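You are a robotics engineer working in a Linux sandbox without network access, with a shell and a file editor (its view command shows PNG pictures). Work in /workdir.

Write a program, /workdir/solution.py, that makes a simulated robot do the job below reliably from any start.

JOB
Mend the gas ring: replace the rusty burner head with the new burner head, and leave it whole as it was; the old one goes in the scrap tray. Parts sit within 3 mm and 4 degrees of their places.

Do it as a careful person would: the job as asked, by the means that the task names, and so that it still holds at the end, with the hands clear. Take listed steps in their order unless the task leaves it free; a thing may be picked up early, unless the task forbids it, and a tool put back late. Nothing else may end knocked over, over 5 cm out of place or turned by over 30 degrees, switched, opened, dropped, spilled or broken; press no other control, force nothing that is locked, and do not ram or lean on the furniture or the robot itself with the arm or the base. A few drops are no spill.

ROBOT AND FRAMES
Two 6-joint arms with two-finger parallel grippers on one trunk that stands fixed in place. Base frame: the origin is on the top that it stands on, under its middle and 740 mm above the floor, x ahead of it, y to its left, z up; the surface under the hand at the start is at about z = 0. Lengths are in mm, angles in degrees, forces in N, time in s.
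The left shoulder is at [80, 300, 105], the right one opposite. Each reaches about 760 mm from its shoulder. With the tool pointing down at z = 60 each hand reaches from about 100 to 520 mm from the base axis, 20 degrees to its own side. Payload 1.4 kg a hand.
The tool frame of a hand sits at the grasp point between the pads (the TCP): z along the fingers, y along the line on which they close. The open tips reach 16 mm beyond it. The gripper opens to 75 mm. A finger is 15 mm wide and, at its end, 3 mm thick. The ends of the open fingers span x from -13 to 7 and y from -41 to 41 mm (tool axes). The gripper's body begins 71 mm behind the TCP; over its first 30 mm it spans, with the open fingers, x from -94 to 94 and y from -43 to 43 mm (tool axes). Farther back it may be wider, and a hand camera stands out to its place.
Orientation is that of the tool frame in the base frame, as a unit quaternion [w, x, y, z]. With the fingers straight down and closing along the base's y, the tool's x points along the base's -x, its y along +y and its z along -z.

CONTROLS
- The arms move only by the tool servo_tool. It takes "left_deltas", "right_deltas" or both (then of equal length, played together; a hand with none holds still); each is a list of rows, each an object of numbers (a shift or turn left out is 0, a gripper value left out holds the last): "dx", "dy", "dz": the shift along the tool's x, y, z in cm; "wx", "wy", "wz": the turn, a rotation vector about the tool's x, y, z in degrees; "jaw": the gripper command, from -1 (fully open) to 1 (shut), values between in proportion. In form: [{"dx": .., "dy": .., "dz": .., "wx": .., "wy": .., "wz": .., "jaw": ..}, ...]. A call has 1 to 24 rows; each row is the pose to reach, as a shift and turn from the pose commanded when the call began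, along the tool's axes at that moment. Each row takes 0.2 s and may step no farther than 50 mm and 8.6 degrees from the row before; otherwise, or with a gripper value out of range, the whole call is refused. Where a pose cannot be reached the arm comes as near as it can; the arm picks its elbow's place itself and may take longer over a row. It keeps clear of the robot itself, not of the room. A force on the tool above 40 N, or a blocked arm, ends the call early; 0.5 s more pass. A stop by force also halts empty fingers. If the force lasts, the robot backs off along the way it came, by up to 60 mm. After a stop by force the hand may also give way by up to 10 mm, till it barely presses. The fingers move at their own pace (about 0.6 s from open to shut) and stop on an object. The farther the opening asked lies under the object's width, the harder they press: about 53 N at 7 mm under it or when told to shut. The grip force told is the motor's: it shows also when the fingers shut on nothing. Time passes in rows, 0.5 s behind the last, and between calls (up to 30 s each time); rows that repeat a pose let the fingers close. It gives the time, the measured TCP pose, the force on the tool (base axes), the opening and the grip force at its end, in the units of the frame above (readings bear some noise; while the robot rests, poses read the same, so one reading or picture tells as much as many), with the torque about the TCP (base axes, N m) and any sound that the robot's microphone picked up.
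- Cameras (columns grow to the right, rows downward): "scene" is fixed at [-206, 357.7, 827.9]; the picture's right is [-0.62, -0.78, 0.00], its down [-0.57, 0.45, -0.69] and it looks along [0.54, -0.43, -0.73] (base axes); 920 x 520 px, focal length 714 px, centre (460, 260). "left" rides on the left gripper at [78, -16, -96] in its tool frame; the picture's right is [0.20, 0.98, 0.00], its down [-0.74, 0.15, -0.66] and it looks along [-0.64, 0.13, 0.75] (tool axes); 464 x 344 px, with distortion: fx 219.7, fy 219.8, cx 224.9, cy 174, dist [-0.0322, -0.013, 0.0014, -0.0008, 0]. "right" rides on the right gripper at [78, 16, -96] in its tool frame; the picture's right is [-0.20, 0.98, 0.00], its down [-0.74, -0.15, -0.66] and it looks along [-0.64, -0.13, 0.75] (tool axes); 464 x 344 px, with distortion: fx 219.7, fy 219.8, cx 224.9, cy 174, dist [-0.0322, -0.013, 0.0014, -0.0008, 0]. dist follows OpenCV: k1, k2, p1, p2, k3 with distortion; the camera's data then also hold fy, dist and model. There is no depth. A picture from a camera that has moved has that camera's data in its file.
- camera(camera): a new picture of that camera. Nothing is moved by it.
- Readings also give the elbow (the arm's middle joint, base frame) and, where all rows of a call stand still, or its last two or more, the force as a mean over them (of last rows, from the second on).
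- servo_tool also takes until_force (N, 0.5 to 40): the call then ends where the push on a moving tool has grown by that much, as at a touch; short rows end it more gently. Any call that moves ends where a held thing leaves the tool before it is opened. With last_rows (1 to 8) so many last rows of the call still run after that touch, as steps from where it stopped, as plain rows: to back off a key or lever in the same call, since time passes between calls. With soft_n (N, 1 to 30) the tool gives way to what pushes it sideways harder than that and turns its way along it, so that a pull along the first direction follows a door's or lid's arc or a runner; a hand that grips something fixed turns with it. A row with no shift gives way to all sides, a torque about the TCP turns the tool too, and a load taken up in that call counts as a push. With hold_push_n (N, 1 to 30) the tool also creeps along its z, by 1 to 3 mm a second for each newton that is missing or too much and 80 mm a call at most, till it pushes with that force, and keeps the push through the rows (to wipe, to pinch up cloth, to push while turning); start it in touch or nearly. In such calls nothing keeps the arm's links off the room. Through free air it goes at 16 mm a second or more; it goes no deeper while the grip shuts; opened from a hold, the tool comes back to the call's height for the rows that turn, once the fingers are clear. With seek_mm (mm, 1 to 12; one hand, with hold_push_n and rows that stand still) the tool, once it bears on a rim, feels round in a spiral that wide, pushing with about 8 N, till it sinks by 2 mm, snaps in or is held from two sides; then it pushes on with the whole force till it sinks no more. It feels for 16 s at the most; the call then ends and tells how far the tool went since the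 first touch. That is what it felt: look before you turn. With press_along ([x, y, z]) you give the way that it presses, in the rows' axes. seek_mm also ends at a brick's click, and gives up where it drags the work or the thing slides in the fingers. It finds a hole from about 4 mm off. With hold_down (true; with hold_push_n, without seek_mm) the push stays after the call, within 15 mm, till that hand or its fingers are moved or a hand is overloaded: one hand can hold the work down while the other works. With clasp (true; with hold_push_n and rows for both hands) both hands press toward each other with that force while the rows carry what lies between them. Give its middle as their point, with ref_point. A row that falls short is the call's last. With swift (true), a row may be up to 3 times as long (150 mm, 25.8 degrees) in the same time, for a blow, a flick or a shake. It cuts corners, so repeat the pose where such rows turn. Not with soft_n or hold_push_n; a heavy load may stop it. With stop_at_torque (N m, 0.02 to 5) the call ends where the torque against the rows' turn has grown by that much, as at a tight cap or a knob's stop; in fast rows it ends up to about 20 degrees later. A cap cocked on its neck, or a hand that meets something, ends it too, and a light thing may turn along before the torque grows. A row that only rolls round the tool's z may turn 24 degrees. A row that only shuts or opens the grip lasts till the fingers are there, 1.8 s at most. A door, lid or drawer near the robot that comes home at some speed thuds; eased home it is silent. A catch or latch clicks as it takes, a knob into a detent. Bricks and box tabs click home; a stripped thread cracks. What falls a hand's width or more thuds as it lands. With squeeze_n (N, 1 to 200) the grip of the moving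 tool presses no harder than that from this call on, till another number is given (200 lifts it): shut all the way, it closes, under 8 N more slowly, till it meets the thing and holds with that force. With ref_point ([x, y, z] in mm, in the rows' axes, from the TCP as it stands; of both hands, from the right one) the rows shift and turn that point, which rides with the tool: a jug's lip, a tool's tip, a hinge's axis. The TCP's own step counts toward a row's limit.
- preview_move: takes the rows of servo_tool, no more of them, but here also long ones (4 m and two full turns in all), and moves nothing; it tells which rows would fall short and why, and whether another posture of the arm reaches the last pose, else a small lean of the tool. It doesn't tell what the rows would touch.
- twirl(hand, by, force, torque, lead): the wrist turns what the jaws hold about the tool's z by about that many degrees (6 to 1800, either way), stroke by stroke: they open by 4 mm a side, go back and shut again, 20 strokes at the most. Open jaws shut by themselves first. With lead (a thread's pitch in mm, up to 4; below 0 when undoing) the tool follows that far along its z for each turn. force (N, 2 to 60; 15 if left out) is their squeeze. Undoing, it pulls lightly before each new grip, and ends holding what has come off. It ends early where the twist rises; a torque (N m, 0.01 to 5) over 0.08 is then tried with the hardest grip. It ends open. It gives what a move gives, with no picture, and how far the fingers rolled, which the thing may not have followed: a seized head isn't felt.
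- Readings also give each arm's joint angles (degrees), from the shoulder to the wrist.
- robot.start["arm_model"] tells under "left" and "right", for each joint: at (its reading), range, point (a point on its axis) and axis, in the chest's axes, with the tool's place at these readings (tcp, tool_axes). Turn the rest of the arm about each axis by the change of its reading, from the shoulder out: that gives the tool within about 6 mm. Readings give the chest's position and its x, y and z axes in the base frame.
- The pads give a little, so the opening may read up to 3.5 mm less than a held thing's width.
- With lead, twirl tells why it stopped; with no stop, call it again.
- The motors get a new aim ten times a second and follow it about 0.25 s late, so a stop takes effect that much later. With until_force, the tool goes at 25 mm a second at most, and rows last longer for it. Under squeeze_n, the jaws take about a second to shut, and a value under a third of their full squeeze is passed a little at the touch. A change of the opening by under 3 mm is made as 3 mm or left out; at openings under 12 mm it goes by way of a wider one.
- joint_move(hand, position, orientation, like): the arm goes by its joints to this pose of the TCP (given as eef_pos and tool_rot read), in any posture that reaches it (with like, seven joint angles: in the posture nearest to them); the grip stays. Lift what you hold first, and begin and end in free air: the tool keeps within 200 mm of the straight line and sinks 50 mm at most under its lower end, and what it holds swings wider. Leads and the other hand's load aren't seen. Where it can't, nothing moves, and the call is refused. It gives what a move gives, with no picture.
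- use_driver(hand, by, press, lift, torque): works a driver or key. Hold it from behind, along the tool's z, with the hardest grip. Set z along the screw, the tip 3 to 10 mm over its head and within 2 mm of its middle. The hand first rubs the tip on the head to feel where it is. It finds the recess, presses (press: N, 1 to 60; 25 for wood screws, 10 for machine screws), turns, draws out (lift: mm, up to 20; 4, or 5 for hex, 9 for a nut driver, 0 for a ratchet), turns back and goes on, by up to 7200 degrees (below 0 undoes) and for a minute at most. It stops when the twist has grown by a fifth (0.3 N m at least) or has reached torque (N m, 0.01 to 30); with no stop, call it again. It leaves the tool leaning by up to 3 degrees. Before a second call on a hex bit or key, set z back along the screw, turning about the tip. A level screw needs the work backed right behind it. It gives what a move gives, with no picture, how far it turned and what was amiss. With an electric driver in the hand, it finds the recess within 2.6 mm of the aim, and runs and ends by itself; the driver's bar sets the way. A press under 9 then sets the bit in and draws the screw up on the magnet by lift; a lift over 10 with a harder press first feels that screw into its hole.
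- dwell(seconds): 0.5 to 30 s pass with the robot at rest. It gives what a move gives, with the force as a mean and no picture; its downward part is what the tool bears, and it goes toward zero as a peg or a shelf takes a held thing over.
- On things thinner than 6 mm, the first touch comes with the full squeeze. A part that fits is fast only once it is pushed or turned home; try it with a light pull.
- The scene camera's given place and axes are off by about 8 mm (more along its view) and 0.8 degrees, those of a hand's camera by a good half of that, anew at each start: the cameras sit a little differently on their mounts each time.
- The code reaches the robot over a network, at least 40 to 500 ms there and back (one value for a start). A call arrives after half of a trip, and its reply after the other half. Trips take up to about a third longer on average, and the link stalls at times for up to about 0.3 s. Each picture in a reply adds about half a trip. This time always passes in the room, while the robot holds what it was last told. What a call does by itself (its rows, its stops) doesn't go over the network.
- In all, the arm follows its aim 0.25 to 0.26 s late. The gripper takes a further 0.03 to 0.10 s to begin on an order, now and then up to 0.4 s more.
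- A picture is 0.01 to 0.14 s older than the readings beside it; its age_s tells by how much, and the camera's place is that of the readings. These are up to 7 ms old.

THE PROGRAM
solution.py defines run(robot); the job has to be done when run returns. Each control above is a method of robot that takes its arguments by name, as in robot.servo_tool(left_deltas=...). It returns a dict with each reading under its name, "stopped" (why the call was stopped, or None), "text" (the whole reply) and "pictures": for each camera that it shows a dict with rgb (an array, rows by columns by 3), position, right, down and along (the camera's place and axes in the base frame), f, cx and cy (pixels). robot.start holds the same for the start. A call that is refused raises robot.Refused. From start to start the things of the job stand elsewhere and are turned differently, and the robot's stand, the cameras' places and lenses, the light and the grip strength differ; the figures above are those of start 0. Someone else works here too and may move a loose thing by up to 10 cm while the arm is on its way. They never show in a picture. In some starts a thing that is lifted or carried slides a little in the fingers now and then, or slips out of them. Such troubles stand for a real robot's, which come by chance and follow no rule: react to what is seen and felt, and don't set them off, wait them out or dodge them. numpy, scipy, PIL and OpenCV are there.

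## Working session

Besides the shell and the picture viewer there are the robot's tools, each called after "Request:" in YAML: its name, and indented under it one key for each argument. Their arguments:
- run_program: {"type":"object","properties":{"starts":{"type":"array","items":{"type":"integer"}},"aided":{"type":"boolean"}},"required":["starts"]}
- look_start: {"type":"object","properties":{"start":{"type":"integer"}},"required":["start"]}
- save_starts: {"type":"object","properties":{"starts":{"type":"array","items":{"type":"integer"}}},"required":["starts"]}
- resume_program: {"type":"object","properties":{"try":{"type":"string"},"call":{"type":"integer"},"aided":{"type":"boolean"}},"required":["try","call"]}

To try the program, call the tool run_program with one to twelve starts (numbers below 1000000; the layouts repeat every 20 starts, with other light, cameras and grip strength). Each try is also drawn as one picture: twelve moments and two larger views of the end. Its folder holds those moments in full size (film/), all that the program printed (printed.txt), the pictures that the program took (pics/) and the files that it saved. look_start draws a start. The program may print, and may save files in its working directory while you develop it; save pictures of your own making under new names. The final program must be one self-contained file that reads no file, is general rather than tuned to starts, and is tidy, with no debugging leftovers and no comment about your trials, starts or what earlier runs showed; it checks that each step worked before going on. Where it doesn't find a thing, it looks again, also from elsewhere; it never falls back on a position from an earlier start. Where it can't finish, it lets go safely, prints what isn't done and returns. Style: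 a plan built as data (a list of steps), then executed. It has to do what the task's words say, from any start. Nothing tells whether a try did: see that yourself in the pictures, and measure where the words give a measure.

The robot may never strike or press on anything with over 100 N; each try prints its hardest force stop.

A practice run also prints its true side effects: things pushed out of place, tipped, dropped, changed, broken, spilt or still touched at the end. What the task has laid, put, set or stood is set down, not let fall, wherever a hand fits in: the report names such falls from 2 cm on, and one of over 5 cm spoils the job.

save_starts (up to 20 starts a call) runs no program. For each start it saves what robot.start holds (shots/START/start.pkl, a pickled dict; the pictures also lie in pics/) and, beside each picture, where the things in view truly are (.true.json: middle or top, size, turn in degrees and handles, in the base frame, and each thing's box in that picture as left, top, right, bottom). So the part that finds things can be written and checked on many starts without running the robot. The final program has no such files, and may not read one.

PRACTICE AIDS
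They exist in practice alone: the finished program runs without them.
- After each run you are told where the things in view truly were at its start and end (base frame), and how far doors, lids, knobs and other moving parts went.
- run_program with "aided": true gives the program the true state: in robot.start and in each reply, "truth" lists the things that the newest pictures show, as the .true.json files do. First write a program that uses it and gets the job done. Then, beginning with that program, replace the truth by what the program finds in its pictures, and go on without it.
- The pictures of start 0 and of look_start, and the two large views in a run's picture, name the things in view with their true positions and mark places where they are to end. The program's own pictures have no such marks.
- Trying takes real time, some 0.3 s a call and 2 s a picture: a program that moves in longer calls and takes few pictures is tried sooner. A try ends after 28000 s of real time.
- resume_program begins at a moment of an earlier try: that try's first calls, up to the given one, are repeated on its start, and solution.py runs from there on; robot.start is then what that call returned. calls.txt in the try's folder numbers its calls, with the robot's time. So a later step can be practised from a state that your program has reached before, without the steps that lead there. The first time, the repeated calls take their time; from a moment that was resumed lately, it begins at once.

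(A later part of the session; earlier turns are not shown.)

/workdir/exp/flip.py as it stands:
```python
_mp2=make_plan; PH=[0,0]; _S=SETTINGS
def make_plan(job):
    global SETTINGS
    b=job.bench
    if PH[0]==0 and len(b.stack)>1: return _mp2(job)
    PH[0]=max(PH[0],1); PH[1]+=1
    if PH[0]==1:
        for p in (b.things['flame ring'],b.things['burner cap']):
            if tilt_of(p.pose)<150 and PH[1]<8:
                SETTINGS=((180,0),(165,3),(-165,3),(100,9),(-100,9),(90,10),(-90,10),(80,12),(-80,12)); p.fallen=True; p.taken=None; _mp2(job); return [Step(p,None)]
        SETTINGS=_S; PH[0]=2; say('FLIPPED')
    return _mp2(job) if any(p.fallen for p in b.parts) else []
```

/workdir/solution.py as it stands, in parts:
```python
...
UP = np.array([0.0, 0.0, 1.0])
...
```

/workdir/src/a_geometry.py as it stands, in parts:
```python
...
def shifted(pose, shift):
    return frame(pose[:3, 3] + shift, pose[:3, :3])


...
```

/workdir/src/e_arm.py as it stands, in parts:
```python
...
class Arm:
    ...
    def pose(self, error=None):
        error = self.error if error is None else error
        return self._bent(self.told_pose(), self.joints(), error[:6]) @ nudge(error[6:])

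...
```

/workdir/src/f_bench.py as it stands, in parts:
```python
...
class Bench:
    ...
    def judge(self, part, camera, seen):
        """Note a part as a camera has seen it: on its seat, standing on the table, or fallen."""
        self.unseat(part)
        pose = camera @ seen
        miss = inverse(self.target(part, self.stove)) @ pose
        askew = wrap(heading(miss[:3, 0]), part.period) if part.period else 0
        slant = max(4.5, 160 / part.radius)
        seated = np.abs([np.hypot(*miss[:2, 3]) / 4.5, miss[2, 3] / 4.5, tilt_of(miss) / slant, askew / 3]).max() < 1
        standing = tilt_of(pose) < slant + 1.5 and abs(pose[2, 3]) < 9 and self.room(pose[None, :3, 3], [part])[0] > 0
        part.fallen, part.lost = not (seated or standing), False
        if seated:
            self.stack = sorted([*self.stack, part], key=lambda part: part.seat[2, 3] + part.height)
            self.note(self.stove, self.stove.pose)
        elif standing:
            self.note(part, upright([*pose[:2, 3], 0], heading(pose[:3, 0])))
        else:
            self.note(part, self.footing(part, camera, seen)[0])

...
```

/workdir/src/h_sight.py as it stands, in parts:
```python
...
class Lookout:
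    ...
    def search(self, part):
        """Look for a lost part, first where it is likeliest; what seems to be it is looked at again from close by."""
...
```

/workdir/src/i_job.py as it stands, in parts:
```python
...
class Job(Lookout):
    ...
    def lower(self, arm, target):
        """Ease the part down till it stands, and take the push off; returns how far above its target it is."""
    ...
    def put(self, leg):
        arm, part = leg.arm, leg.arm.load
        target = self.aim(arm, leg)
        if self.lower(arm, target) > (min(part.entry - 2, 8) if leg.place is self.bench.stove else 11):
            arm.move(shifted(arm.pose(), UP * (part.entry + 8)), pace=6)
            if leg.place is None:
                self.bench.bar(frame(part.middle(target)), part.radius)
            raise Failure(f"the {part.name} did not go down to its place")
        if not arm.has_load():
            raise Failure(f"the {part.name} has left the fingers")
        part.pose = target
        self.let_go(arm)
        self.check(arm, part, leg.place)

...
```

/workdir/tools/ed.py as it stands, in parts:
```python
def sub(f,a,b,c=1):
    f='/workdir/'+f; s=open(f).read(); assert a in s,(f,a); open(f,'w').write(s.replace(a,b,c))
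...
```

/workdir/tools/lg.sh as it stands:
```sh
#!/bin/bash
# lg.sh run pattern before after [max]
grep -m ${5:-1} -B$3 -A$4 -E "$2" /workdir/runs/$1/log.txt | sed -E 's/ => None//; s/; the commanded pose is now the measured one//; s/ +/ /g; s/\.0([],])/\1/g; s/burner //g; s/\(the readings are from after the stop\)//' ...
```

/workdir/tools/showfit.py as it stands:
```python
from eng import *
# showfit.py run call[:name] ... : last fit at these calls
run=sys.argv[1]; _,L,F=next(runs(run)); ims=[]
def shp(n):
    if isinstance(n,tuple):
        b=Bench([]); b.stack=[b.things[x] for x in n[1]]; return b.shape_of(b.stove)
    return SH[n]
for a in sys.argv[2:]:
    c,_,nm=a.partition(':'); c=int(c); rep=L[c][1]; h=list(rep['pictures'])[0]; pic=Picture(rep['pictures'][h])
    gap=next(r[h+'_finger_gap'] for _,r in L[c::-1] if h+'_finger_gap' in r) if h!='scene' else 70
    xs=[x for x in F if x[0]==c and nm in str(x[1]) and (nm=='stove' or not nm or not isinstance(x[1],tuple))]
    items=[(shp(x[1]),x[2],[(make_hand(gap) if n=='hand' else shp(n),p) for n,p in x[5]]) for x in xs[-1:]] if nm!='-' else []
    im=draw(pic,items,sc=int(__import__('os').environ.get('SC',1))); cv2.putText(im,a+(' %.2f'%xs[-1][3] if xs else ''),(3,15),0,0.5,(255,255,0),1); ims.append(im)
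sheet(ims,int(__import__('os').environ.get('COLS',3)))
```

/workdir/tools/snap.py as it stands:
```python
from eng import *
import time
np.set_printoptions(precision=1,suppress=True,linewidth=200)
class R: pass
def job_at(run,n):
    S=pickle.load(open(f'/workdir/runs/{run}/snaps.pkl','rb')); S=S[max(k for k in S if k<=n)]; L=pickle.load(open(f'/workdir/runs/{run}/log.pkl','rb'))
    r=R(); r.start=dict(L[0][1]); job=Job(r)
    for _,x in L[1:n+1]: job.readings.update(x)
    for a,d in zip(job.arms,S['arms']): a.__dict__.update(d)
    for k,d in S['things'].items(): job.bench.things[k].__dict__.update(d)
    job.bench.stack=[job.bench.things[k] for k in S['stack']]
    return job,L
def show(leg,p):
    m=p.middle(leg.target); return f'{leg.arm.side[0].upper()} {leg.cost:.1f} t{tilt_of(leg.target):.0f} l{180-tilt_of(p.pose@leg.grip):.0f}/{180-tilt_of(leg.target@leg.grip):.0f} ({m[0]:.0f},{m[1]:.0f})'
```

```bash
cd /workdir && python - <<'EOF'
import re,glob,numpy as np
Z=[]
for f in sorted(glob.glob('runs/01[4-7]*/log.txt')):
    last=None
    for l in open(f):
        m=re.search(r'lower \w+ \[\s*(\S+)\s+(\S+)\s+(\S+)\s*\].* => (\S+) at',l)
        if m: last=(float(m[3]),float(m[4]))
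        m=re.search(r'fit_near \w+\s+(.*?) \[.* => Fit\((\S+)',l)
        if m and last and last[0]<1: Z.append((last[1],float(m[2]),m[1][:9],f[6:17])); last=None
Z.sort(); print(len(Z)); print(Z[:5],Z[-8:]); print(sorted(Z,key=lambda z:z[1])[:8])
EOF
grep -h -E "lower .* => ([5-9]|1[0-9])\." runs/01[4-7]*/log.txt | cut -c1-150
```

```text
72
[(-4.46, 0.7, 'new burne', '16_start42/'), (-4.25, 0.87, 'burner ca', '14_start28/'), (-2.56, 0.91, 'burner ca', '17_start48/'), (-2.0, 0.73, 'rusty bur', '14_start28/'), (-1.87, 0.91, 'burner ca', '15_start38/')] [(2.46, 0.97, 'pan suppo', '17_start47/'), (2.58, 0.9, 'flame rin', '16_start44/'), (3.04, 0.83, 'rusty bur', '17_start55/'), (3.15, 0.73, 'rusty bur', '16_start40/'), (3.32, 0.72, 'rusty bur', '17_start52/'), (4.32, 0.81, 'rusty bur', '16_start44/'), (4.62, 0.87, 'burner ca', '14_start29/'), (5.28, 0.88, 'burner ca', '17_start54/')]
[(-4.46, 0.7, 'new burne', '16_start42/'), (3.32, 0.72, 'rusty bur', '17_start52/'), (-2.0, 0.73, 'rusty bur', '14_start28/'), (3.15, 0.73, 'rusty bur', '16_start40/'), (0.46, 0.74, 'new burne', '16_start42/'), (1.88, 0.75, 'flame rin', '16_start42/'), (-0.24, 0.77, 'new burne', '16_start42/'), (1.53, 0.77, 'rusty bur', '17_start50/')]
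[319 t557] lower left [370.4  98.7  86. ] yaw91.8 tilt0.0 => 6.01 at [365.1 130.8 112.2] F[-0.7, -0.4, -1.9] gap 16.0
[210 t368] lower right [290.3  97.3  86. ] yaw149.7 tilt0.0 => 5.83 at [321.   85.3 117.4] F[-0.3, 0.1, -1.8] gap 15.2
[134 t228] lower right [ 228.5 -439.5   39.2] yaw149.8 tilt80.0 => 5.98 at [ 210.4 -411.5   52.6] F[0.5, 1.2, -2.8] gap 15.4
[388 t519] lower left [350.5 122.7  62. ] yaw1.2 tilt0.0 => 9.72 at [349.4 123.5 114.1] F[-0.6, 0.9, -3.0] gap 45.8
[105 t164] lower left [ 232. -109.    0.] yaw57.7 tilt0.0 => 7.17 at [ 231.9 -108.7   49.5] F[0.8, 1.2, -3.9] gap 46.9
[253 t379] lower left [374.4  97.2  86. ] yaw92.4 tilt0.0 => 6.56 at [368.9 127.3 114.8] F[-1.3, 0.7, -2.4] gap 15.0
[177 t265] lower left [285.6  97.2  86. ] yaw148.4 tilt0.0 => 5.42 at [260.2  80.  112.3] F[-0.5, -0.2, 3.3] gap 15.4
[254 t362] lower right [ 256. -193.    0.] yaw138.6 tilt0.0 => 5.28 at [ 256.4 -195.2   37.8] F[0.0, -1.1, -0.6] gap 36.5
```

```bash
cd /workdir/tools && export OMP_NUM_THREADS=1 OPENBLAS_NUM_THREADS=1 && python - <<'EOF'
from ed import *
sub('src/i_job.py','''        if self.lower(arm, target) > (min(part.entry - 2, 8) if leg.place is self.bench.stove else 11):''','''        above = self.lower(arm, target)
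        if above > (min(part.entry - 2, 8) if leg.place is self.bench.stove else 10):''')
sub('src/i_job.py','''        part.pose = target
''','''        part.pose = shifted(target, UP * above)
''')
sub('src/f_bench.py','abs(pose[2, 3]) < 9 and','abs(pose[2, 3]) < 12 and')
sub('exp/flip.py','((180,0),(165,3),(-165,3),(100,9),(-100,9),(90,10),(-90,10),(80,12),(-80,12))','((180,180,0),(165,180,3),(90,90,16),(100,90,19))')
EOF
cd .. && tools/mk.sh exp/dbg.py && cd tools && (python simplan.py 0 20 | tail -5 & python simflip.py 0 20 '(1,6,2,1,6,5,1)' | tail -4; wait)
```

```text
15 |pan L8 7.8 74/1 (304,-1) |bur L8 1.8 0/-40 (388,455) |fla L8 2.6 -5/-7 (232,467) |rus L8 4.6 0/-0 (184,-121) |rus R8 0.3 -0/-20 |new L8 1.4 20/0 |fla L8 0.9 -7/-5 |bur L8 0.7 -40/0 |pan L8 2.8 1/74 1s
16 |pan L8 2.3 37/-4 (340,407) |bur L8 1.4 0/-0 (412,263) |fla L8 4.5 -6/-46 (184,479) |rus R24 2.4 0/-0 |new R24 2.4 -1/-0 |fla L8 0.8 -46/-7 |bur L8 0.3 0/0 |pan L8 1.0 -4/37 1s
17 |pan L8 2.0 -29/-4 (352,383) |bur L8 3.3 0/-0 (436,251) |fla L8 3.8 -2/-48 (196,467) |rus R24 2.7 0/-1 |new L16 0.7 -0/0 |fla L8 1.0 -48/-2 |bur L8 1.8 -0/0 |pan L8 0.8 -4/-29 1s
18 |pan L8 1.4 -7/-7 (352,263) |bur L8 1.9 0/-0 (340,431) |fla L8 2.3 -4/-8 (232,455) |rus R8 0.1 0/-0 |new R8 0.1 0/0 |fla L8 0.1 -8/-4 |bur L8 0.1 -0/0 |pan L8 0.3 -7/-7 1s
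19 |pan L8 2.0 -23/-3 (400,419) |bur L8 2.2 0/-20 (244,455) |fla L8 5.2 -3/-49 (160,491) |rus L8 1.7 0/-0 (304,-49) |rus R8 0.0 0/-0 |new L8 0.0 0/-0 |fla L8 0.8 -49/-3 |bur L8 0.6 -20/0 |pan L8 0.7 -3/-23 1s
16 ring2 (193,298,0) |L 34 t90 l40/51 (124,-109) |R 7 t0 l51/40 (280,-361) 4s
17  cap1 (419,222,0) |L 42 t100 l40/43 (304,-169) |R 8 t15 l44/35 (256,-433) 3s
18  cap6 (256,183,0) |L 38 t100 l40/40 (448,407) |L 12 t15 l41/35 (232,443) 3s
19 ring5 (190,478,0) |L 26 t90 l40/51 (172,-73) |R 6 t0 l51/40 (172,-85) 4s
```

Request:
run_program:
  starts: [56,57,58,59,60,61,62,63,64,65,66,67]

```text
start 56: the program ran to its end; ended at 359 s after 259 calls; force stops 0; side effects: none; picture: runs/018_start56/film.png
truly, at the start (base frame, mm): gas ring middle [288.0, 107.0, 39.0], turned -51.0 degrees; new burner head middle [335.0, -157.0, 17.0], turned 150.0 degrees; flame ring middle [278.0, 99.0, 94.0], turned -51.0 degrees; burner cap middle [278.0, 99.0, 99.0], turned -51.0 degrees; pan support middle [278.0, 99.0, 93.0], turned -51.0 degrees; rusty burner head middle [278.0, 99.0, 79.0], turned -51.0 degrees; scrap tray top [507.0, -285.0, 4.0], turned -110.0 degrees; scrap tray middle [507.0, -285.0, 16.0], turned -110.0 degrees; leaflet middle [594.0, 132.0, 133.0], turned -92.0 degrees; gas ring knob middle [225.0, -22.0, 34.0], turned to 0.0 degrees (shut 0.0, open 90.0)
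truly, at the end (base frame, mm): gas ring middle [288.0, 107.0, 39.0], turned -51.0 degrees; new burner head middle [279.0, 99.0, 79.0], turned -178.0 degrees; flame ring middle [280.0, 99.0, 94.0], turned -60.0 degrees; burner cap middle [279.0, 99.0, 99.0], turned -52.0 degrees; pan support middle [280.0, 98.0, 93.0], turned -51.0 degrees; rusty burner head middle [507.0, -287.0, 21.0], turned -109.0 degrees; scrap tray top [507.0, -285.0, 4.0], turned -110.0 degrees; scrap tray middle [507.0, -285.0, 16.0], turned -110.0 degrees; gas ring knob middle [225.0, -22.0, 34.0], turned to 0.0 degrees (shut 0.0, open 90.0); leaflet middle [594.0, 132.0, 133.0], turned -92.0 degrees
truly, parts that move: gas ring knob turns from 0 (shut) to 90 (open) degrees: 0 at the start, 0 to 0 on the way, 0 at the end

start 57: the program ran to its end; ended at 321 s after 255 calls; force stops 0; side effects: none; picture: runs/018_start57/film.png
truly, at the start (base frame, mm): gas ring middle [308.0, 106.0, 39.0], turned -113.0 degrees; new burner head middle [197.0, -130.0, 17.0], turned 26.0 degrees; flame ring middle [297.0, 111.0, 94.0], turned -113.0 degrees; burner cap middle [297.0, 111.0, 99.0], turned -113.0 degrees; pan support middle [297.0, 111.0, 93.0], turned -113.0 degrees; rusty burner head middle [297.0, 111.0, 79.0], turned -113.0 degrees; scrap tray top [433.0, -260.0, 4.0], turned -100.0 degrees; scrap tray middle [433.0, -260.0, 16.0], turned -100.0 degrees; leaflet middle [622.0, 229.0, 133.0], turned -88.0 degrees; gas ring knob middle [165.0, 101.0, 34.0], turned to 0.0 degrees (shut 0.0, open 90.0)
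truly, at the end (base frame, mm): gas ring middle [308.0, 106.0, 39.0], turned -113.0 degrees; new burner head middle [298.0, 110.0, 79.0], turned 98.0 degrees; flame ring middle [297.0, 110.0, 94.0], turned -108.0 degrees; burner cap middle [297.0, 110.0, 99.0], turned -106.0 degrees; pan support middle [296.0, 111.0, 93.0], turned -113.0 degrees; rusty burner head middle [436.0, -260.0, 21.0], turned -164.0 degrees; scrap tray top [433.0, -260.0, 4.0], turned -100.0 degrees; scrap tray middle [433.0, -260.0, 16.0], turned -100.0 degrees; gas ring knob middle [165.0, 101.0, 34.0], turned to 0.0 degrees (shut 0.0, open 90.0); leaflet middle [622.0, 229.0, 133.0], turned -88.0 degrees; tube lid middle [292.0, -750.0, 15.0], turned 90.0 degrees; bamboo tube middle [382.0, -760.0, 35.0], turned -120.0 degrees; bamboo tube middle [472.0, -760.0, 35.0], turned -170.0 degrees
truly, parts that move: gas ring knob turns from 0 (shut) to 90 (open) degrees: 0 at the start, 0 to 0 on the way, 0 at the end

start 58: the program ran to its end; ended at 400 s after 268 calls; force stops 0; side effects: none; picture: runs/018_start58/film.png
truly, at the start (base frame, mm): gas ring middle [247.0, 17.0, 39.0], turned -110.0 degrees; new burner head middle [279.0, -221.0, 17.0], turned -133.0 degrees; flame ring middle [236.0, 21.0, 94.0], turned -110.0 degrees; burner cap middle [236.0, 21.0, 99.0], turned -110.0 degrees; pan support middle [236.0, 21.0, 93.0], turned -110.0 degrees; rusty burner head middle [236.0, 21.0, 79.0], turned -110.0 degrees; scrap tray top [481.0, -292.0, 4.0], turned -116.0 degrees; scrap tray middle [481.0, -292.0, 16.0], turned -116.0 degrees; leaflet middle [612.0, 151.0, 133.0], turned -95.0 degrees; gas ring knob middle [104.0, 6.0, 34.0],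 turned to 0.0 degrees (shut 0.0, open 90.0)
truly, at the end (base frame, mm): gas ring middle [247.0, 17.0, 39.0], turned -110.0 degrees; new burner head middle [235.0, 22.0, 79.0], turned -90.0 degrees; flame ring middle [235.0, 21.0, 94.0], turned -104.0 degrees; burner cap middle [235.0, 22.0, 99.0], turned -112.0 degrees; pan support middle [236.0, 19.0, 93.0], turned -110.0 degrees; rusty burner head middle [483.0, -293.0, 21.0], turned -171.0 degrees; scrap tray top [481.0, -292.0, 4.0], turned -116.0 degrees; scrap tray middle [481.0, -292.0, 16.0], turned -116.0 degrees; leaflet middle [612.0, 151.0, 133.0], turned -95.0 degrees; gas ring knob middle [104.0, 6.0, 34.0], turned to 0.0 degrees (shut 0.0, open 90.0)
truly, parts that move: gas ring knob turns from 0 (shut) to 90 (open) degrees: 0 at the start, 0 to 0 on the way, 0 at the end
Trouble: the left arm was stopped: stopped in row 5 (left hand): the held thing left the tool; the commanded pose is now the measured one.

start 59: the program ran to its end; ended at 417 s after 256 calls; force stops 0; side effects: none; picture: runs/018_start59/film.png
truly, at the start (base frame, mm): gas ring middle [299.0, 166.0, 39.0], turned -98.0 degrees; new burner head middle [165.0, -25.0, 17.0], turned 176.0 degrees; flame ring middle [288.0, 167.0, 94.0], turned -98.0 degrees; burner cap middle [288.0, 167.0, 99.0], turned -98.0 degrees; pan support middle [288.0, 167.0, 93.0], turned -98.0 degrees; rusty burner head middle [288.0, 167.0, 79.0], turned -98.0 degrees; scrap tray top [319.0, -248.0, 4.0], turned -80.0 degrees; scrap tray middle [319.0, -248.0, 16.0], turned -80.0 degrees; leaflet middle [609.0, 80.0, 133.0], turned -89.0 degrees; gas ring knob middle [162.0, 125.0, 34.0], turned to 0.0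 degrees (shut 0.0, open 90.0)
truly, at the end (base frame, mm): gas ring middle [299.0, 166.0, 39.0], turned -98.0 degrees; new burner head middle [288.0, 168.0, 79.0], turned -103.0 degrees; flame ring middle [288.0, 168.0, 94.0], turned -105.0 degrees; burner cap middle [289.0, 167.0, 99.0], turned -99.0 degrees; pan support middle [288.0, 167.0, 93.0], turned -99.0 degrees; rusty burner head middle [318.0, -248.0, 21.0], turned -164.0 degrees; scrap tray top [319.0, -248.0, 4.0], turned -79.0 degrees; scrap tray middle [319.0, -248.0, 16.0], turned -79.0 degrees; gas ring knob middle [162.0, 125.0, 34.0], turned to 0.0 degrees (shut 0.0, open 90.0); tube lid middle [292.0, -750.0, 15.0], turned 90.0 degrees; bamboo tube middle [382.0, -760.0, 35.0], turned -120.0 degrees; bamboo tube middle [472.0, -760.0, 35.0], turned -170.0 degrees
truly, parts that move: gas ring knob turns from 0 (shut) to 90 (open) degrees: 0 at the start, 0 to 0 on the way, 0 at the end

start 60: the program ran to its end; ended at 460 s after 299 calls; force stops 0; side effects: none; picture: runs/018_start60/film.png
truly, at the start (base frame, mm): gas ring middle [327.0, 173.0, 39.0], turned -85.0 degrees; new burner head middle [158.0, -84.0, 17.0], turned -86.0 degrees; flame ring middle [315.0, 172.0, 94.0], turned -85.0 degrees; burner cap middle [315.0, 172.0, 99.0], turned -85.0 degrees; pan support middle [315.0, 172.0, 93.0], turned -85.0 degrees; rusty burner head middle [315.0, 172.0, 79.0], turned -85.0 degrees; scrap tray top [378.0, -206.0, 4.0], turned 93.0 degrees; scrap tray middle [378.0, -206.0, 16.0], turned 93.0 degrees; gas ring knob middle [203.0, 103.0, 34.0], turned to 0.0 degrees (shut 0.0, open 90.0); leaflet middle [615.0, 8.0, 133.0], turned -85.0 degrees
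truly, at the end (base frame, mm): gas ring middle [327.0, 173.0, 39.0], turned -85.0 degrees; new burner head middle [316.0, 173.0, 79.0], turned 8.0 degrees; flame ring middle [316.0, 172.0, 94.0], turned -99.0 degrees; burner cap middle [315.0, 173.0, 99.0], turned -83.0 degrees; pan support middle [317.0, 171.0, 93.0], turned -85.0 degrees; rusty burner head middle [381.0, -206.0, 21.0], turned 176.0 degrees; scrap tray top [378.0, -206.0, 4.0], turned 93.0 degrees; scrap tray middle [378.0, -206.0, 16.0], turned 93.0 degrees; gas ring knob middle [203.0, 103.0, 34.0], turned to 0.0 degrees (shut 0.0, open 90.0)
truly, parts that move: gas ring knob turns from 0 (shut) to 90 (open) degrees: 0 at the start, 0 to 0 on the way, 0 at the end
Trouble: the left arm was stopped: stopped in row 5 (left hand): the held thing left the tool; the commanded pose is now the measured one.

start 61: the program ran to its end; ended at 321 s after 247 calls; force stops 0; side effects: none; picture: runs/018_start61/film.png
truly, at the start (base frame, mm): gas ring middle [336.0, 72.0, 39.0], turned -60.0 degrees; new burner head middle [267.0, -199.0, 17.0], turned 33.0 degrees; flame ring middle [326.0, 66.0, 94.0], turned -60.0 degrees; burner cap middle [326.0, 66.0, 99.0], turned -60.0 degrees; pan support middle [326.0, 66.0, 93.0], turned -60.0 degrees; rusty burner head middle [326.0, 66.0, 79.0], turned -60.0 degrees; scrap tray top [450.0, -299.0, 4.0], turned -117.0 degrees; scrap tray middle [450.0, -299.0, 16.0], turned -117.0 degrees; leaflet middle [632.0, 132.0, 133.0], turned -88.0 degrees; gas ring knob middle [254.0, -45.0, 34.0], turned to 0.0 degrees (shut 0.0, open 90.0)
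truly, at the end (base frame, mm): gas ring middle [336.0, 72.0, 39.0], turned -60.0 degrees; new burner head middle [327.0, 66.0, 79.0], turned 155.0 degrees; flame ring middle [326.0, 67.0, 94.0], turned -64.0 degrees; burner cap middle [327.0, 66.0, 99.0], turned -59.0 degrees; pan support middle [326.0, 66.0, 93.0], turned -60.0 degrees; rusty burner head middle [450.0, -300.0, 21.0], turned -117.0 degrees; scrap tray top [450.0, -299.0, 4.0], turned -117.0 degrees; scrap tray middle [450.0, -299.0, 16.0], turned -117.0 degrees; gas ring knob middle [254.0, -45.0, 34.0], turned to 0.0 degrees (shut 0.0, open 90.0); leaflet middle [632.0, 132.0, 133.0], turned -88.0 degrees
truly, parts that move: gas ring knob turns from 0 (shut) to 90 (open) degrees: 0 at the start, 0 to 0 on the way, 0 at the end

start 62: the program ran to its end; ended at 454 s after 313 calls; force stops 0; side effects: none; picture: runs/018_start62/film.png
truly, at the start (base frame, mm): gas ring middle [356.0, 109.0, 39.0], turned -102.0 degrees; new burner head middle [392.0, -127.0, 17.0], turned -145.0 degrees; flame ring middle [344.0, 112.0, 94.0], turned -102.0 degrees; burner cap middle [344.0, 112.0, 99.0], turned -102.0 degrees; pan support middle [344.0, 112.0, 93.0], turned -102.0 degrees; rusty burner head middle [344.0, 112.0, 79.0], turned -102.0 degrees; scrap tray top [332.0, -348.0, 4.0], turned -57.0 degrees; scrap tray middle [332.0, -348.0, 16.0], turned -57.0 degrees; gas ring knob middle [217.0, 76.0, 34.0], turned to 0.0 degrees (shut 0.0, open 90.0); leaflet middle [637.0, 88.0, 133.0], turned -89.0 degrees
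truly, at the end (base frame, mm): gas ring middle [356.0, 109.0, 39.0], turned -102.0 degrees; new burner head middle [344.0, 112.0, 79.0], turned -64.0 degrees; flame ring middle [344.0, 113.0, 94.0], turned -98.0 degrees; burner cap middle [344.0, 112.0, 99.0], turned -101.0 degrees; pan support middle [345.0, 110.0, 93.0], turned -102.0 degrees; rusty burner head middle [333.0, -349.0, 21.0], turned 129.0 degrees; scrap tray top [332.0, -348.0, 4.0], turned -57.0 degrees; scrap tray middle [332.0, -348.0, 16.0], turned -57.0 degrees; gas ring knob middle [217.0, 76.0, 34.0], turned to 0.0 degrees (shut 0.0, open 90.0)
truly, parts that move: gas ring knob turns from 0 (shut) to 90 (open) degrees: 0 at the start, 0 to 0 on the way, 0 at the end
Trouble: the left arm was stopped: stopped in row 6 (left hand): the held thing left the tool; the commanded pose is now the measured one.

start 63: the program ran to its end; ended at 351 s after 244 calls; force stops 0; side effects: none; picture: runs/018_start63/film.png
truly, at the start (base frame, mm): gas ring middle [254.0, 80.0, 39.0], turned -123.0 degrees; new burner head middle [320.0, -236.0, 17.0], turned 112.0 degrees; flame ring middle [244.0, 87.0, 94.0], turned -123.0 degrees; burner cap middle [244.0, 87.0, 99.0], turned -123.0 degrees; pan support middle [244.0, 87.0, 93.0], turned -123.0 degrees; rusty burner head middle [244.0, 87.0, 79.0], turned -123.0 degrees; scrap tray top [239.0, -415.0, 4.0], turned -91.0 degrees; scrap tray middle [239.0, -415.0, 16.0], turned -91.0 degrees; leaflet middle [537.0, -48.0, 133.0], turned -91.0 degrees; gas ring knob middle [112.0, 100.0, 34.0], turned to 0.0 degrees (shut 0.0, open 90.0)
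truly, at the end (base frame, mm): gas ring middle [254.0, 80.0, 39.0], turned -123.0 degrees; new burner head middle [244.0, 87.0, 79.0], turned 164.0 degrees; flame ring middle [243.0, 87.0, 94.0], turned -130.0 degrees; burner cap middle [243.0, 87.0, 99.0], turned -124.0 degrees; pan support middle [243.0, 86.0, 93.0], turned -123.0 degrees; rusty burner head middle [236.0, -417.0, 21.0], turned 142.0 degrees; scrap tray top [239.0, -415.0, 4.0], turned -91.0 degrees; scrap tray middle [239.0, -415.0, 16.0], turned -91.0 degrees; gas ring knob middle [112.0, 100.0, 34.0], turned to 0.0 degrees (shut 0.0, open 90.0); leaflet middle [537.0, -48.0, 133.0], turned -91.0 degrees
truly, parts that move: gas ring knob turns from 0 (shut) to 90 (open) degrees: 0 at the start, 0 to 0 on the way, 0 at the end

start 64: the program ran to its end; ended at 411 s after 263 calls; force stops 0; side effects: none; picture: runs/018_start64/film.png
truly, at the start (base frame, mm): gas ring middle [324.0, 206.0, 39.0], turned -79.0 degrees; new burner head middle [137.0, -149.0, 17.0], turned -128.0 degrees; flame ring middle [313.0, 204.0, 94.0], turned -79.0 degrees; burner cap middle [313.0, 204.0, 99.0], turned -79.0 degrees; pan support middle [313.0, 204.0, 93.0], turned -79.0 degrees; rusty burner head middle [313.0, 204.0, 79.0], turned -79.0 degrees; scrap tray top [412.0, -192.0, 4.0], turned -84.0 degrees; scrap tray middle [412.0, -192.0, 16.0], turned -84.0 degrees; leaflet middle [591.0, 139.0, 133.0], turned -87.0 degrees; gas ring knob middle [208.0, 122.0, 34.0], turned to 0.0 degrees (shut 0.0, open 90.0)
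truly, at the end (base frame, mm): gas ring middle [324.0, 206.0, 39.0], turned -79.0 degrees; new burner head middle [313.0, 205.0, 79.0], turned -27.0 degrees; flame ring middle [313.0, 204.0, 94.0], turned -85.0 degrees; burner cap middle [313.0, 204.0, 99.0], turned -78.0 degrees; pan support middle [314.0, 204.0, 93.0], turned -79.0 degrees; rusty burner head middle [414.0, -193.0, 21.0], turned -176.0 degrees; scrap tray top [412.0, -192.0, 4.0], turned -84.0 degrees; scrap tray middle [412.0, -192.0, 16.0], turned -84.0 degrees; gas ring knob middle [209.0, 122.0, 34.0], turned to 0.0 degrees (shut 0.0, open 90.0); leaflet middle [591.0, 139.0, 133.0], turned -87.0 degrees; tube lid middle [292.0, -800.0, 15.0], turned 90.0 degrees
truly, parts that move: gas ring knob turns from 0 (shut) to 90 (open) degrees: 0 at the start, 0 to 0 on the way, 0 at the end

start 65: the program ran to its end; ended at 442 s after 286 calls; force stops 0; side effects: none; picture: runs/018_start65/film.png
truly, at the start (base frame, mm): gas ring middle [286.0, 94.0, 39.0], turned -116.0 degrees; new burner head middle [381.0, -155.0, 17.0], turned 86.0 degrees; flame ring middle [275.0, 100.0, 94.0], turned -116.0 degrees; burner cap middle [275.0, 100.0, 99.0], turned -116.0 degrees; pan support middle [275.0, 100.0, 93.0], turned -116.0 degrees; rusty burner head middle [275.0, 100.0, 79.0], turned -116.0 degrees; scrap tray top [421.0, -341.0, 4.0], turned -89.0 degrees; scrap tray middle [421.0, -341.0, 16.0], turned -89.0 degrees; gas ring knob middle [143.0, 97.0, 34.0], turned to 0.0 degrees (shut 0.0, open 90.0); leaflet middle [582.0, 11.0, 133.0], turned -95.0 degrees
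truly, at the end (base frame, mm): gas ring middle [286.0, 94.0, 39.0], turned -116.0 degrees; new burner head middle [381.0, -155.0, 17.0], turned 86.0 degrees; flame ring middle [141.0, 487.0, 8.0], turned -68.0 degrees; burner cap middle [237.0, 453.0, 11.0], turned -57.0 degrees; pan support middle [371.0, 359.0, 31.0], turned -31.0 degrees; rusty burner head middle [433.0, -343.0, 21.0], turned 172.0 degrees; scrap tray top [421.0, -341.0, 4.0], turned -89.0 degrees; scrap tray middle [421.0, -341.0, 16.0], turned -89.0 degrees; gas ring knob middle [143.0, 97.0, 34.0], turned to 0.0 degrees (shut 0.0, open 90.0)
truly, parts that move: gas ring knob turns from 0 (shut) to 90 (open) degrees: 0 at the start, 0 to 0 on the way, 0 at the end
Trouble: the rusty burner head was not found.
Trouble: the rusty burner head was not found.
Trouble: the rusty burner head was not found.
Trouble: the rusty burner head was not found.
Trouble: the rusty burner head was not found.
Not done: the rusty burner head is still to go to the scrap tray.
Not done: the new burner head is still to go to the gas ring.
Not done: the flame ring is still to go to the gas ring.
Not done: the burner cap is still to go to the gas ring.
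Not done: the pan support is still to go to the gas ring.

start 66: the program ran to its end; ended at 347 s after 246 calls; force stops 0; side effects: none; picture: runs/018_start66/film.png
truly, at the start (base frame, mm): gas ring middle [323.0, 127.0, 39.0], turned -93.0 degrees; new burner head middle [242.0, -69.0, 17.0], turned 32.0 degrees; flame ring middle [311.0, 128.0, 94.0], turned -93.0 degrees; burner cap middle [311.0, 128.0, 99.0], turned -93.0 degrees; pan support middle [311.0, 128.0, 93.0], turned -93.0 degrees; rusty burner head middle [311.0, 128.0, 79.0], turned -93.0 degrees; scrap tray top [435.0, -235.0, 4.0], turned -108.0 degrees; scrap tray middle [435.0, -235.0, 16.0], turned -108.0 degrees; leaflet middle [628.0, 90.0, 133.0], turned -90.0 degrees; gas ring knob middle [190.0, 74.0, 34.0], turned to 0.0 degrees (shut 0.0, open 90.0)
truly, at the end (base frame, mm): gas ring middle [323.0, 127.0, 39.0], turned -93.0 degrees; new burner head middle [312.0, 128.0, 79.0], turned 121.0 degrees; flame ring middle [312.0, 127.0, 94.0], turned -96.0 degrees; burner cap middle [312.0, 127.0, 99.0], turned -92.0 degrees; pan support middle [312.0, 127.0, 93.0], turned -93.0 degrees; rusty burner head middle [436.0, -236.0, 21.0], turned -146.0 degrees; scrap tray top [435.0, -235.0, 4.0], turned -108.0 degrees; scrap tray middle [435.0, -235.0, 16.0], turned -108.0 degrees; gas ring knob middle [190.0, 74.0, 34.0], turned to 0.0 degrees (shut 0.0, open 90.0); tube lid middle [292.0, -750.0, 15.0], turned 90.0 degrees; bamboo tube middle [382.0, -760.0, 35.0], turned -120.0 degrees; leaflet middle [628.0, 90.0, 133.0], turned -90.0 degrees; bamboo tube middle [472.0, -760.0, 35.0], turned -170.0 degrees
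truly, parts that move: gas ring knob turns from 0 (shut) to 90 (open) degrees: 0 at the start, 0 to 0 on the way, 0 at the end

start 67: the program ran to its end; ended at 392 s after 274 calls; force stops 0; side effects: none; picture: runs/018_start67/film.png
truly, at the start (base frame, mm): gas ring middle [306.0, 121.0, 39.0], turned -123.0 degrees; new burner head middle [244.0, -164.0, 17.0], turned 121.0 degrees; flame ring middle [296.0, 128.0, 94.0], turned -123.0 degrees; burner cap middle [296.0, 128.0, 99.0], turned -123.0 degrees; pan support middle [296.0, 128.0, 93.0], turned -123.0 degrees; rusty burner head middle [296.0, 128.0, 79.0], turned -123.0 degrees; scrap tray top [423.0, -245.0, 4.0], turned -113.0 degrees; scrap tray middle [423.0, -245.0, 16.0], turned -113.0 degrees; gas ring knob middle [165.0, 142.0, 34.0], turned to 0.0 degrees (shut 0.0, open 90.0); leaflet middle [632.0, 70.0, 133.0], turned -89.0 degrees
truly, at the end (base frame, mm): gas ring middle [306.0, 121.0, 39.0], turned -123.0 degrees; new burner head middle [297.0, 128.0, 79.0], turned 154.0 degrees; flame ring middle [296.0, 127.0, 94.0], turned -130.0 degrees; burner cap middle [296.0, 128.0, 99.0], turned -124.0 degrees; pan support middle [296.0, 127.0, 93.0], turned -123.0 degrees; rusty burner head middle [424.0, -244.0, 21.0], turned -174.0 degrees; scrap tray top [423.0, -245.0, 4.0], turned -113.0 degrees; scrap tray middle [423.0, -245.0, 16.0], turned -113.0 degrees; gas ring knob middle [165.0, 142.0, 34.0], turned to 0.0 degrees (shut 0.0, open 90.0)
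truly, parts that move: gas ring knob turns from 0 (shut) to 90 (open) degrees: 0 at the start, 0 to 0 on the way, 0 at the end
Trouble: the left arm was stopped: stopped in row 4 (left hand): the held thing left the tool; the commanded pose is now the measured one.
Trouble: the left arm was stopped: stopped in row 4 (left hand): the held thing left the tool; the commanded pose is now the measured one.
```

```bash
cd /workdir; tools/lg.sh 018_start65 'lose rusty' 32 30
```

```text
[87 t124] plan rusty head,scrap tray,new head,gas ring 5
[87 t124] next_leg rusty head scrap tray left,right => Leg(2.4 right lean 24 -> scrap tray tilt 0) 
[88 t127] go left [295. 385.5 185. ] yaw-160.0 tilt164.0 at [294.6 385.7 183.8] F[-0.6, -0.3, -1.5] gap 70.2
[89 t128] jaws 62 => 61.90 at [ 295.1 -383.6 184.2] F[0.6, 0, -0.5] gap 61.9
[91 t135] go right [295.2 97.3 142.1] yaw-120.7 tilt156.0 at [295.6 94.8 146.3] F[-1.9, -1.7, -1] gap 61.9
[92 t135] recognise right gas ring => True Fit(0.76 n576 w120) [272.8 100.7 0. ] yaw63.9 tilt0.0 resid [ 0. 0. -0. 0. -0. -0.] 
[92 t135] next_leg rusty head scrap tray right => Leg(2.4 right lean 24 -> scrap tray tilt 0) 
[93 t139] jaws 62 => 61.90 at [297.4 86.9 139.9] F[-0.7, -0.6, -0.9] gap 61.9
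[94 t140] go right [270.9 97.2 120.1] yaw-118.0 tilt156.0 at [272.9 96.2 123. ] F[0.8, 1, 0.1] gap 61.9
[95 t141] settle [270.9 97.2 120.1] yaw-118.0 tilt156.0 1.50 => 0.50 
[96 t141] recognise right gas ring => True Fit(0.76 n557 w117) [271.9 98.6 0. ] yaw63.7 tilt0.0 resid [ 0. 0. 0.2 0.1 -0.1 -0.1] 
[96 t141] line_up rusty head scrap tray => right,[-4. 0.1 41.9] yaw178.1 tilt156.0 
[97 t143] settle [270.1 95.1 103.9] yaw-118.1 tilt156.0 1.60 3 => 1.36 
[98 t144] jaws 0 => 47.20 at [270.6 96.2 104.3] F[0.2, 1.1, -0.7] gap 47.2
[100 t146] measure_load right Fit(0.74 n183 w71) [269.9 95.1 78.5] yaw63.6 tilt1.0 held [15.2 0. 38.9] gap 47.2 
[100 t146] pick rusty head scrap tray => right 
[100 t146] onward right scrap tray => Leg(0.0 right lean 24 -> scrap tray tilt 0) 
[103 t154] go right [ 411.5 -347.3 66.5] yaw172.3 tilt156.1 at [ 405.1 -338. 80.3] F[-2.6, 1.9, -2.9] gap 47.2
[104 t154] measure_load right Fit(0.69 n182 w70) [ 406. -336.9 38.5] yaw-5.9 tilt2.3 held [15.2 0. 38.9] gap 47.2 
[104 t154] recognise right scrap tray => True Fit(0.86 n54 w0) [ 431.3 -349.9 -0. ] yaw0.8 tilt0.0 resid [-14.9 -0.1 -1.3 1.8 1. 89.7] 
[106 t156] go right [ 429.4 -349.7 59.7] yaw170.5 tilt156.1 at [ 430. -348.4 89.4] F[-1.4, 0.2, -3] gap 47.2
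[110 t160] settle [ 429.4 -349.7 59.7] yaw170.5 tilt156.1 => 1.55 
[111 t160] measure_load right Fit(0.68 n151 w38) [ 431.6 -349.7 16.5] yaw-7.9 tilt0.1 held [15.2 0. 38.9] gap 47.2 
[111 t160] recognise right scrap tray => True Fit(0.67 n69 w28) [ 430.8 -349.9 -0. ] yaw0.5 tilt0.0 resid [-0.5 0.1 -0.9 -0.3 1.4 0.1] 
[116 t165] lower right [ 430.8 -349.9 4. ] yaw-7.9 tilt0.0 => 0.73 at [ 431.6 -350. 47.4] F[-1.2, -0.2, -3.9] gap 47.2
[117 t166] jaws 53.20 => 53.30 at [ 431.8 -350.4 47.6] F[-0.3, -0.2, -0.3] gap 53.3
[120 t169] settle [ 428.5 -349.8 54.8] yaw170.0 tilt155.2 3 => 1.58 
[121 t170] jaws 62 => 61.20 at [ 426.9 -349.1 52.4] F[-0.3, -0.2, 0.7] gap 61.2
[122 t171] let_go right 
[123 t172] jaws 70 => 69.10 at [ 426.6 -349.5 75.2] F[-1, 0.7, -0.1] gap 69.1
[124 t172] recognise right scrap tray => True Fit(0.91 n67 w6) [ 417.9 -350.4 -0. ] yaw0.8 tilt0.0 resid [ 4.2 0.1 -1.4 -1.1 1.5 -0.1] 
[124 t172] fit_near right rusty head [ 417.9 -350.4 4. ] yaw0.8 tilt0.0 8 4,2,2.50 => Fit(0.21 n97 w9) 
[124 t172] lose rusty head [ 417.9 -350.4 4. ] yaw0.8 tilt0.0 
[124 t172] check right rusty head scrap tray 
[124 t172] put Leg(0.0 right lean 24 -> scrap tray tilt 0) 
[124 t172] carry rusty head scrap tray 
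[126 t174] go right [ 395.2 -346.6 126.5] yaw172.1 tilt168.0 at [ 394.7 -344.8 128.5] F[-0.2, 0.6, 0] gap 69.1
[127 t174] spot right rusty head 
[128 t177] go right [ 355.3 -346.1 126.5] yaw171.1 tilt168.0 at [ 357.4 -345.1 125.1] F[2.4, -0.2, 0.1] gap 69.1
[129 t177] spot right rusty head 
[130 t180] go right [ 429.7 -392.4 126.5] yaw166.0 tilt180.0 at [ 429.5 -392.4 131.9] F[-2.7, 0.5, -1.4] gap 69.1
[131 t180] spot right rusty head 
[132 t182] go right [ 395. -309.3 126.5] yaw178.4 tilt168.0 at [ 393.8 -312.4 122. ] F[2, 0.2, 0.4] gap 69.1
[133 t182] spot right rusty head 
[134 t185] go right [ 469.9 -351.2 126.5] yaw172.9 tilt176.0 at [ 470.4 -350.5 127.5] F[-2.3, -0.1, -1.8] gap 69.1
[135 t185] spot right rusty head 
[136 t187] go right [ 389.6 -392.7 126.5] yaw164.3 tilt180.0 at [ 389.8 -391.8 123.5] F[3, -0.3, 0.5] gap 69.1
[137 t187] spot right rusty head 
[138 t189] go right [ 355. -309.2 126.5] yaw178.2 tilt168.0 at [ 357.1 -309.4 127.4] F[2.3, -1, 0.5] gap 69.1
[139 t189] spot right rusty head 
[140 t195] go right [ 452.4 -413.8 126.5] yaw-107.7 tilt168.0 at [ 451.2 -413. 128.9] F[-0.7, 0.2, -0.2] gap 69.1
[141 t195] spot right rusty head 
[142 t200] go right [ 470. -310.2 126.5] yaw178.6 tilt176.0 at [ 471.4 -311. 125.8] F[-0.1, 0.5, 0.7] gap 69.1
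[143 t200] spot right rusty head 
[144 t203] go right [ 256.9 -380.5 126.5] yaw157.7 tilt168.0 at [ 256.6 -382.1 128.7] F[0.5, 0.8, 0] gap 69.1
[145 t203] spot right rusty head 
[146 t205] go right [ 395.2 -346.6 126.5] yaw172.1 tilt168.0 at [ 395.9 -346.1 125.2] F[-1.4, 1, -2] gap 69.1
[147 t205] spot right rusty head 
[148 t210] go right [ 396.3 -187.9 126.5] yaw-161.6 tilt168.0 at [ 396.2 -186.7 126.8] F[-1.4, -0.1, -0.6] gap 69.1
[149 t210] spot right rusty head 
[150 t214] go right [ 260. -300. 126.5] yaw180.0 tilt180.0 at [ 260.9 -299.7 125.6] F[0.7, -0.1, 0.4] gap 69.1
[151 t214] spot right rusty head 
[152 t217] go right [ 356.8 -179.4 126.5] yaw-157.9 tilt168.0 at [ 355.6 -182.1 128.5] F[-1.3, -0.3, -0.1] gap 69.1
```

```bash
cd /workdir/tools && export OMP_NUM_THREADS=1 OPENBLAS_NUM_THREADS=1 && COLS=3 python showfit.py 018_start65 104:scrap 111:scrap 124:scrap 127:- 129:- 131:- ; cp /tmp/a.png /tmp/b.png; cd ..; tail -22 runs/018_start65/log.txt | cut -c1-200; grep -E "find_anywhere" runs/018_start65/log.txt | cut -c1-200; cd tools;  python t_spot.py 018_start65 "rusty burner head" 420 -345 127 129 131 133
```

```text
[266 t405] go right [ 355.  -309.2  126.5] yaw178.2 tilt168.0 => None at [ 354.5 -311.2  126.6] F[-1.0, -0.9, 0.2] gap 69.1
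[267 t405] spot right  rusty burner head  => None 
[268 t411] go right [ 452.4 -413.8  126.5] yaw-107.7 tilt168.0 => None at [ 453.5 -410.8  126.4] F[-1.9, 1.2, -1.8] gap 69.1
[269 t411] spot right  rusty burner head  => None 
[270 t416] go right [ 470.  -310.2  126.5] yaw178.6 tilt176.0 => None at [ 469.8 -311.6  126.6] F[0.0, -1.4, 0.3] gap 69.1
[271 t416] spot right  rusty burner head  => None 
[272 t419] go right [ 256.5 -371.5  126.5] yaw160.0 tilt168.0 => None at [ 258.3 -369.8  126.3] F[0.8, -0.7, 0.9] gap 69.1
[273 t419] spot right  rusty burner head  => None 
[274 t422] go right [ 395.2 -346.6  126.5] yaw172.1 tilt168.0 => None at [ 393.  -349.8  128. ] F[-2.0, -0.1, -1.1] gap 69.1
[275 t422] spot right  rusty burner head  => None 
[276 t426] go right [ 260.  -289.5  126.5] yaw-177.0 tilt180.0 => None at [ 260.7 -288.3  127.2] F[1.0, -0.2, -0.7] gap 69.1
[277 t426] spot right  rusty burner head  => None 
[278 t429] go right [ 386.6 -178.7  126.5] yaw-159.6 tilt168.0 => None at [ 385.  -178.5  125.5] F[-2.5, -0.1, -0.5] gap 69.1
[279 t429] spot right  rusty burner head  => None 
[280 t433] go right [ 538.  -254.9  216.5] yaw-174.6 tilt148.0 => None at [ 541.2 -252.   216.7] F[-2.3, -0.5, -2.4] gap 69.1
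[281 t433] spot right  rusty burner head  => None 
[282 t436] go right [ 347.5 -160.9  126.5] yaw-154.2 tilt168.0 => None at [ 345.5 -160.3  126.6] F[-1.0, -0.4, -1.6] gap 69.1
[283 t436] spot right  rusty burner head  => None 
[284 t438] go right [ 397.4 -140.7  126.5] yaw-154.7 tilt168.0 => None at [ 397.4 -140.5  126.9] F[-1.6, -0.9, -0.6] gap 69.1
[285 t438] spot right  rusty burner head  => None 
[285 t438] FAILURE in search the rusty burner head was not found
[286 t442] go right [ 295.  -385.5  185. ] yaw160.0 tilt164.0 => None at [ 296.  -387.1  182.3] F[-0.5, 0.8, -0.3] gap 69.1
[1 t0] find_anywhere leaflet  None 0.30 => 0.75 [482.3  -0.3   0. ] yaw-94.3 tilt0.0
[1 t0] find_anywhere gas ring  None 0.30 => 0.80 [264.4  93.4   0. ] yaw64.1 tilt0.0
[1 t0] find_anywhere scrap tray  None 0.30 => 0.64 [ 415.5 -362.9    0. ] yaw2.6 tilt0.0
[1 t0] find_anywhere new burner head  None 0.30 => 0.80 [ 371.8 -166.4    0. ] yaw-0.0 tilt0.0
127 -> 0.73 3.7s
   0.73 n158 fill 0.92 mid [ 437.3 -343.5   25. ] tilt 2 az -155 bottom 7.6 w 27.7
   0.42 n143 fill 0.59 mid [ 413.2 -340.3   48.4] tilt 157 az 6 bottom 24.7 w 14.6
   0.53 n70 fill 0.90 mid [ 436.7 -339.7   17.9] tilt 33 az -167 bottom -10.2 w 5.9
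129 -> 0.6 3.3s
   0.60 n158 fill 0.89 mid [ 433.  -343.2   27.7] tilt 5 az -167 bottom 8.8 w 14.1
   0.60 n159 fill 0.89 mid [ 432.9 -343.2   27.8] tilt 5 az -167 bottom 8.9 w 14.3
   0.52 n169 fill 0.87 mid [ 432.8 -342.2   28.2] tilt 5 az 149 bottom 9.7 w 10.0
131 -> 0.67 3.4s
   0.67 n156 fill 0.96 mid [ 436.3 -343.8   23. ] tilt 5 az -168 bottom 4.2 w 41.1
   0.66 n151 fill 0.96 mid [ 436.2 -343.8   23.3] tilt 5 az -171 bottom 4.5 w 41.1
   0.80 n75 fill 0.92 mid [ 429.7 -344.9   32.7] tilt 145 az 11 bottom 5.7 w 24.2
133 -> 0.68 3.5s
   0.68 n156 fill 0.93 mid [ 435.8 -340.    24.9] tilt 2 az -134 bottom 7.4 w 19.2
   0.51 n110 fill 0.88 mid [ 426.7 -336.5   28.7] tilt 95 az -19 bottom -7.9 w 17.0
   0.41 n131 fill 0.78 mid [ 415.7 -333.7   37.3] tilt 100 az -27 bottom 0.6 w 13.6
```

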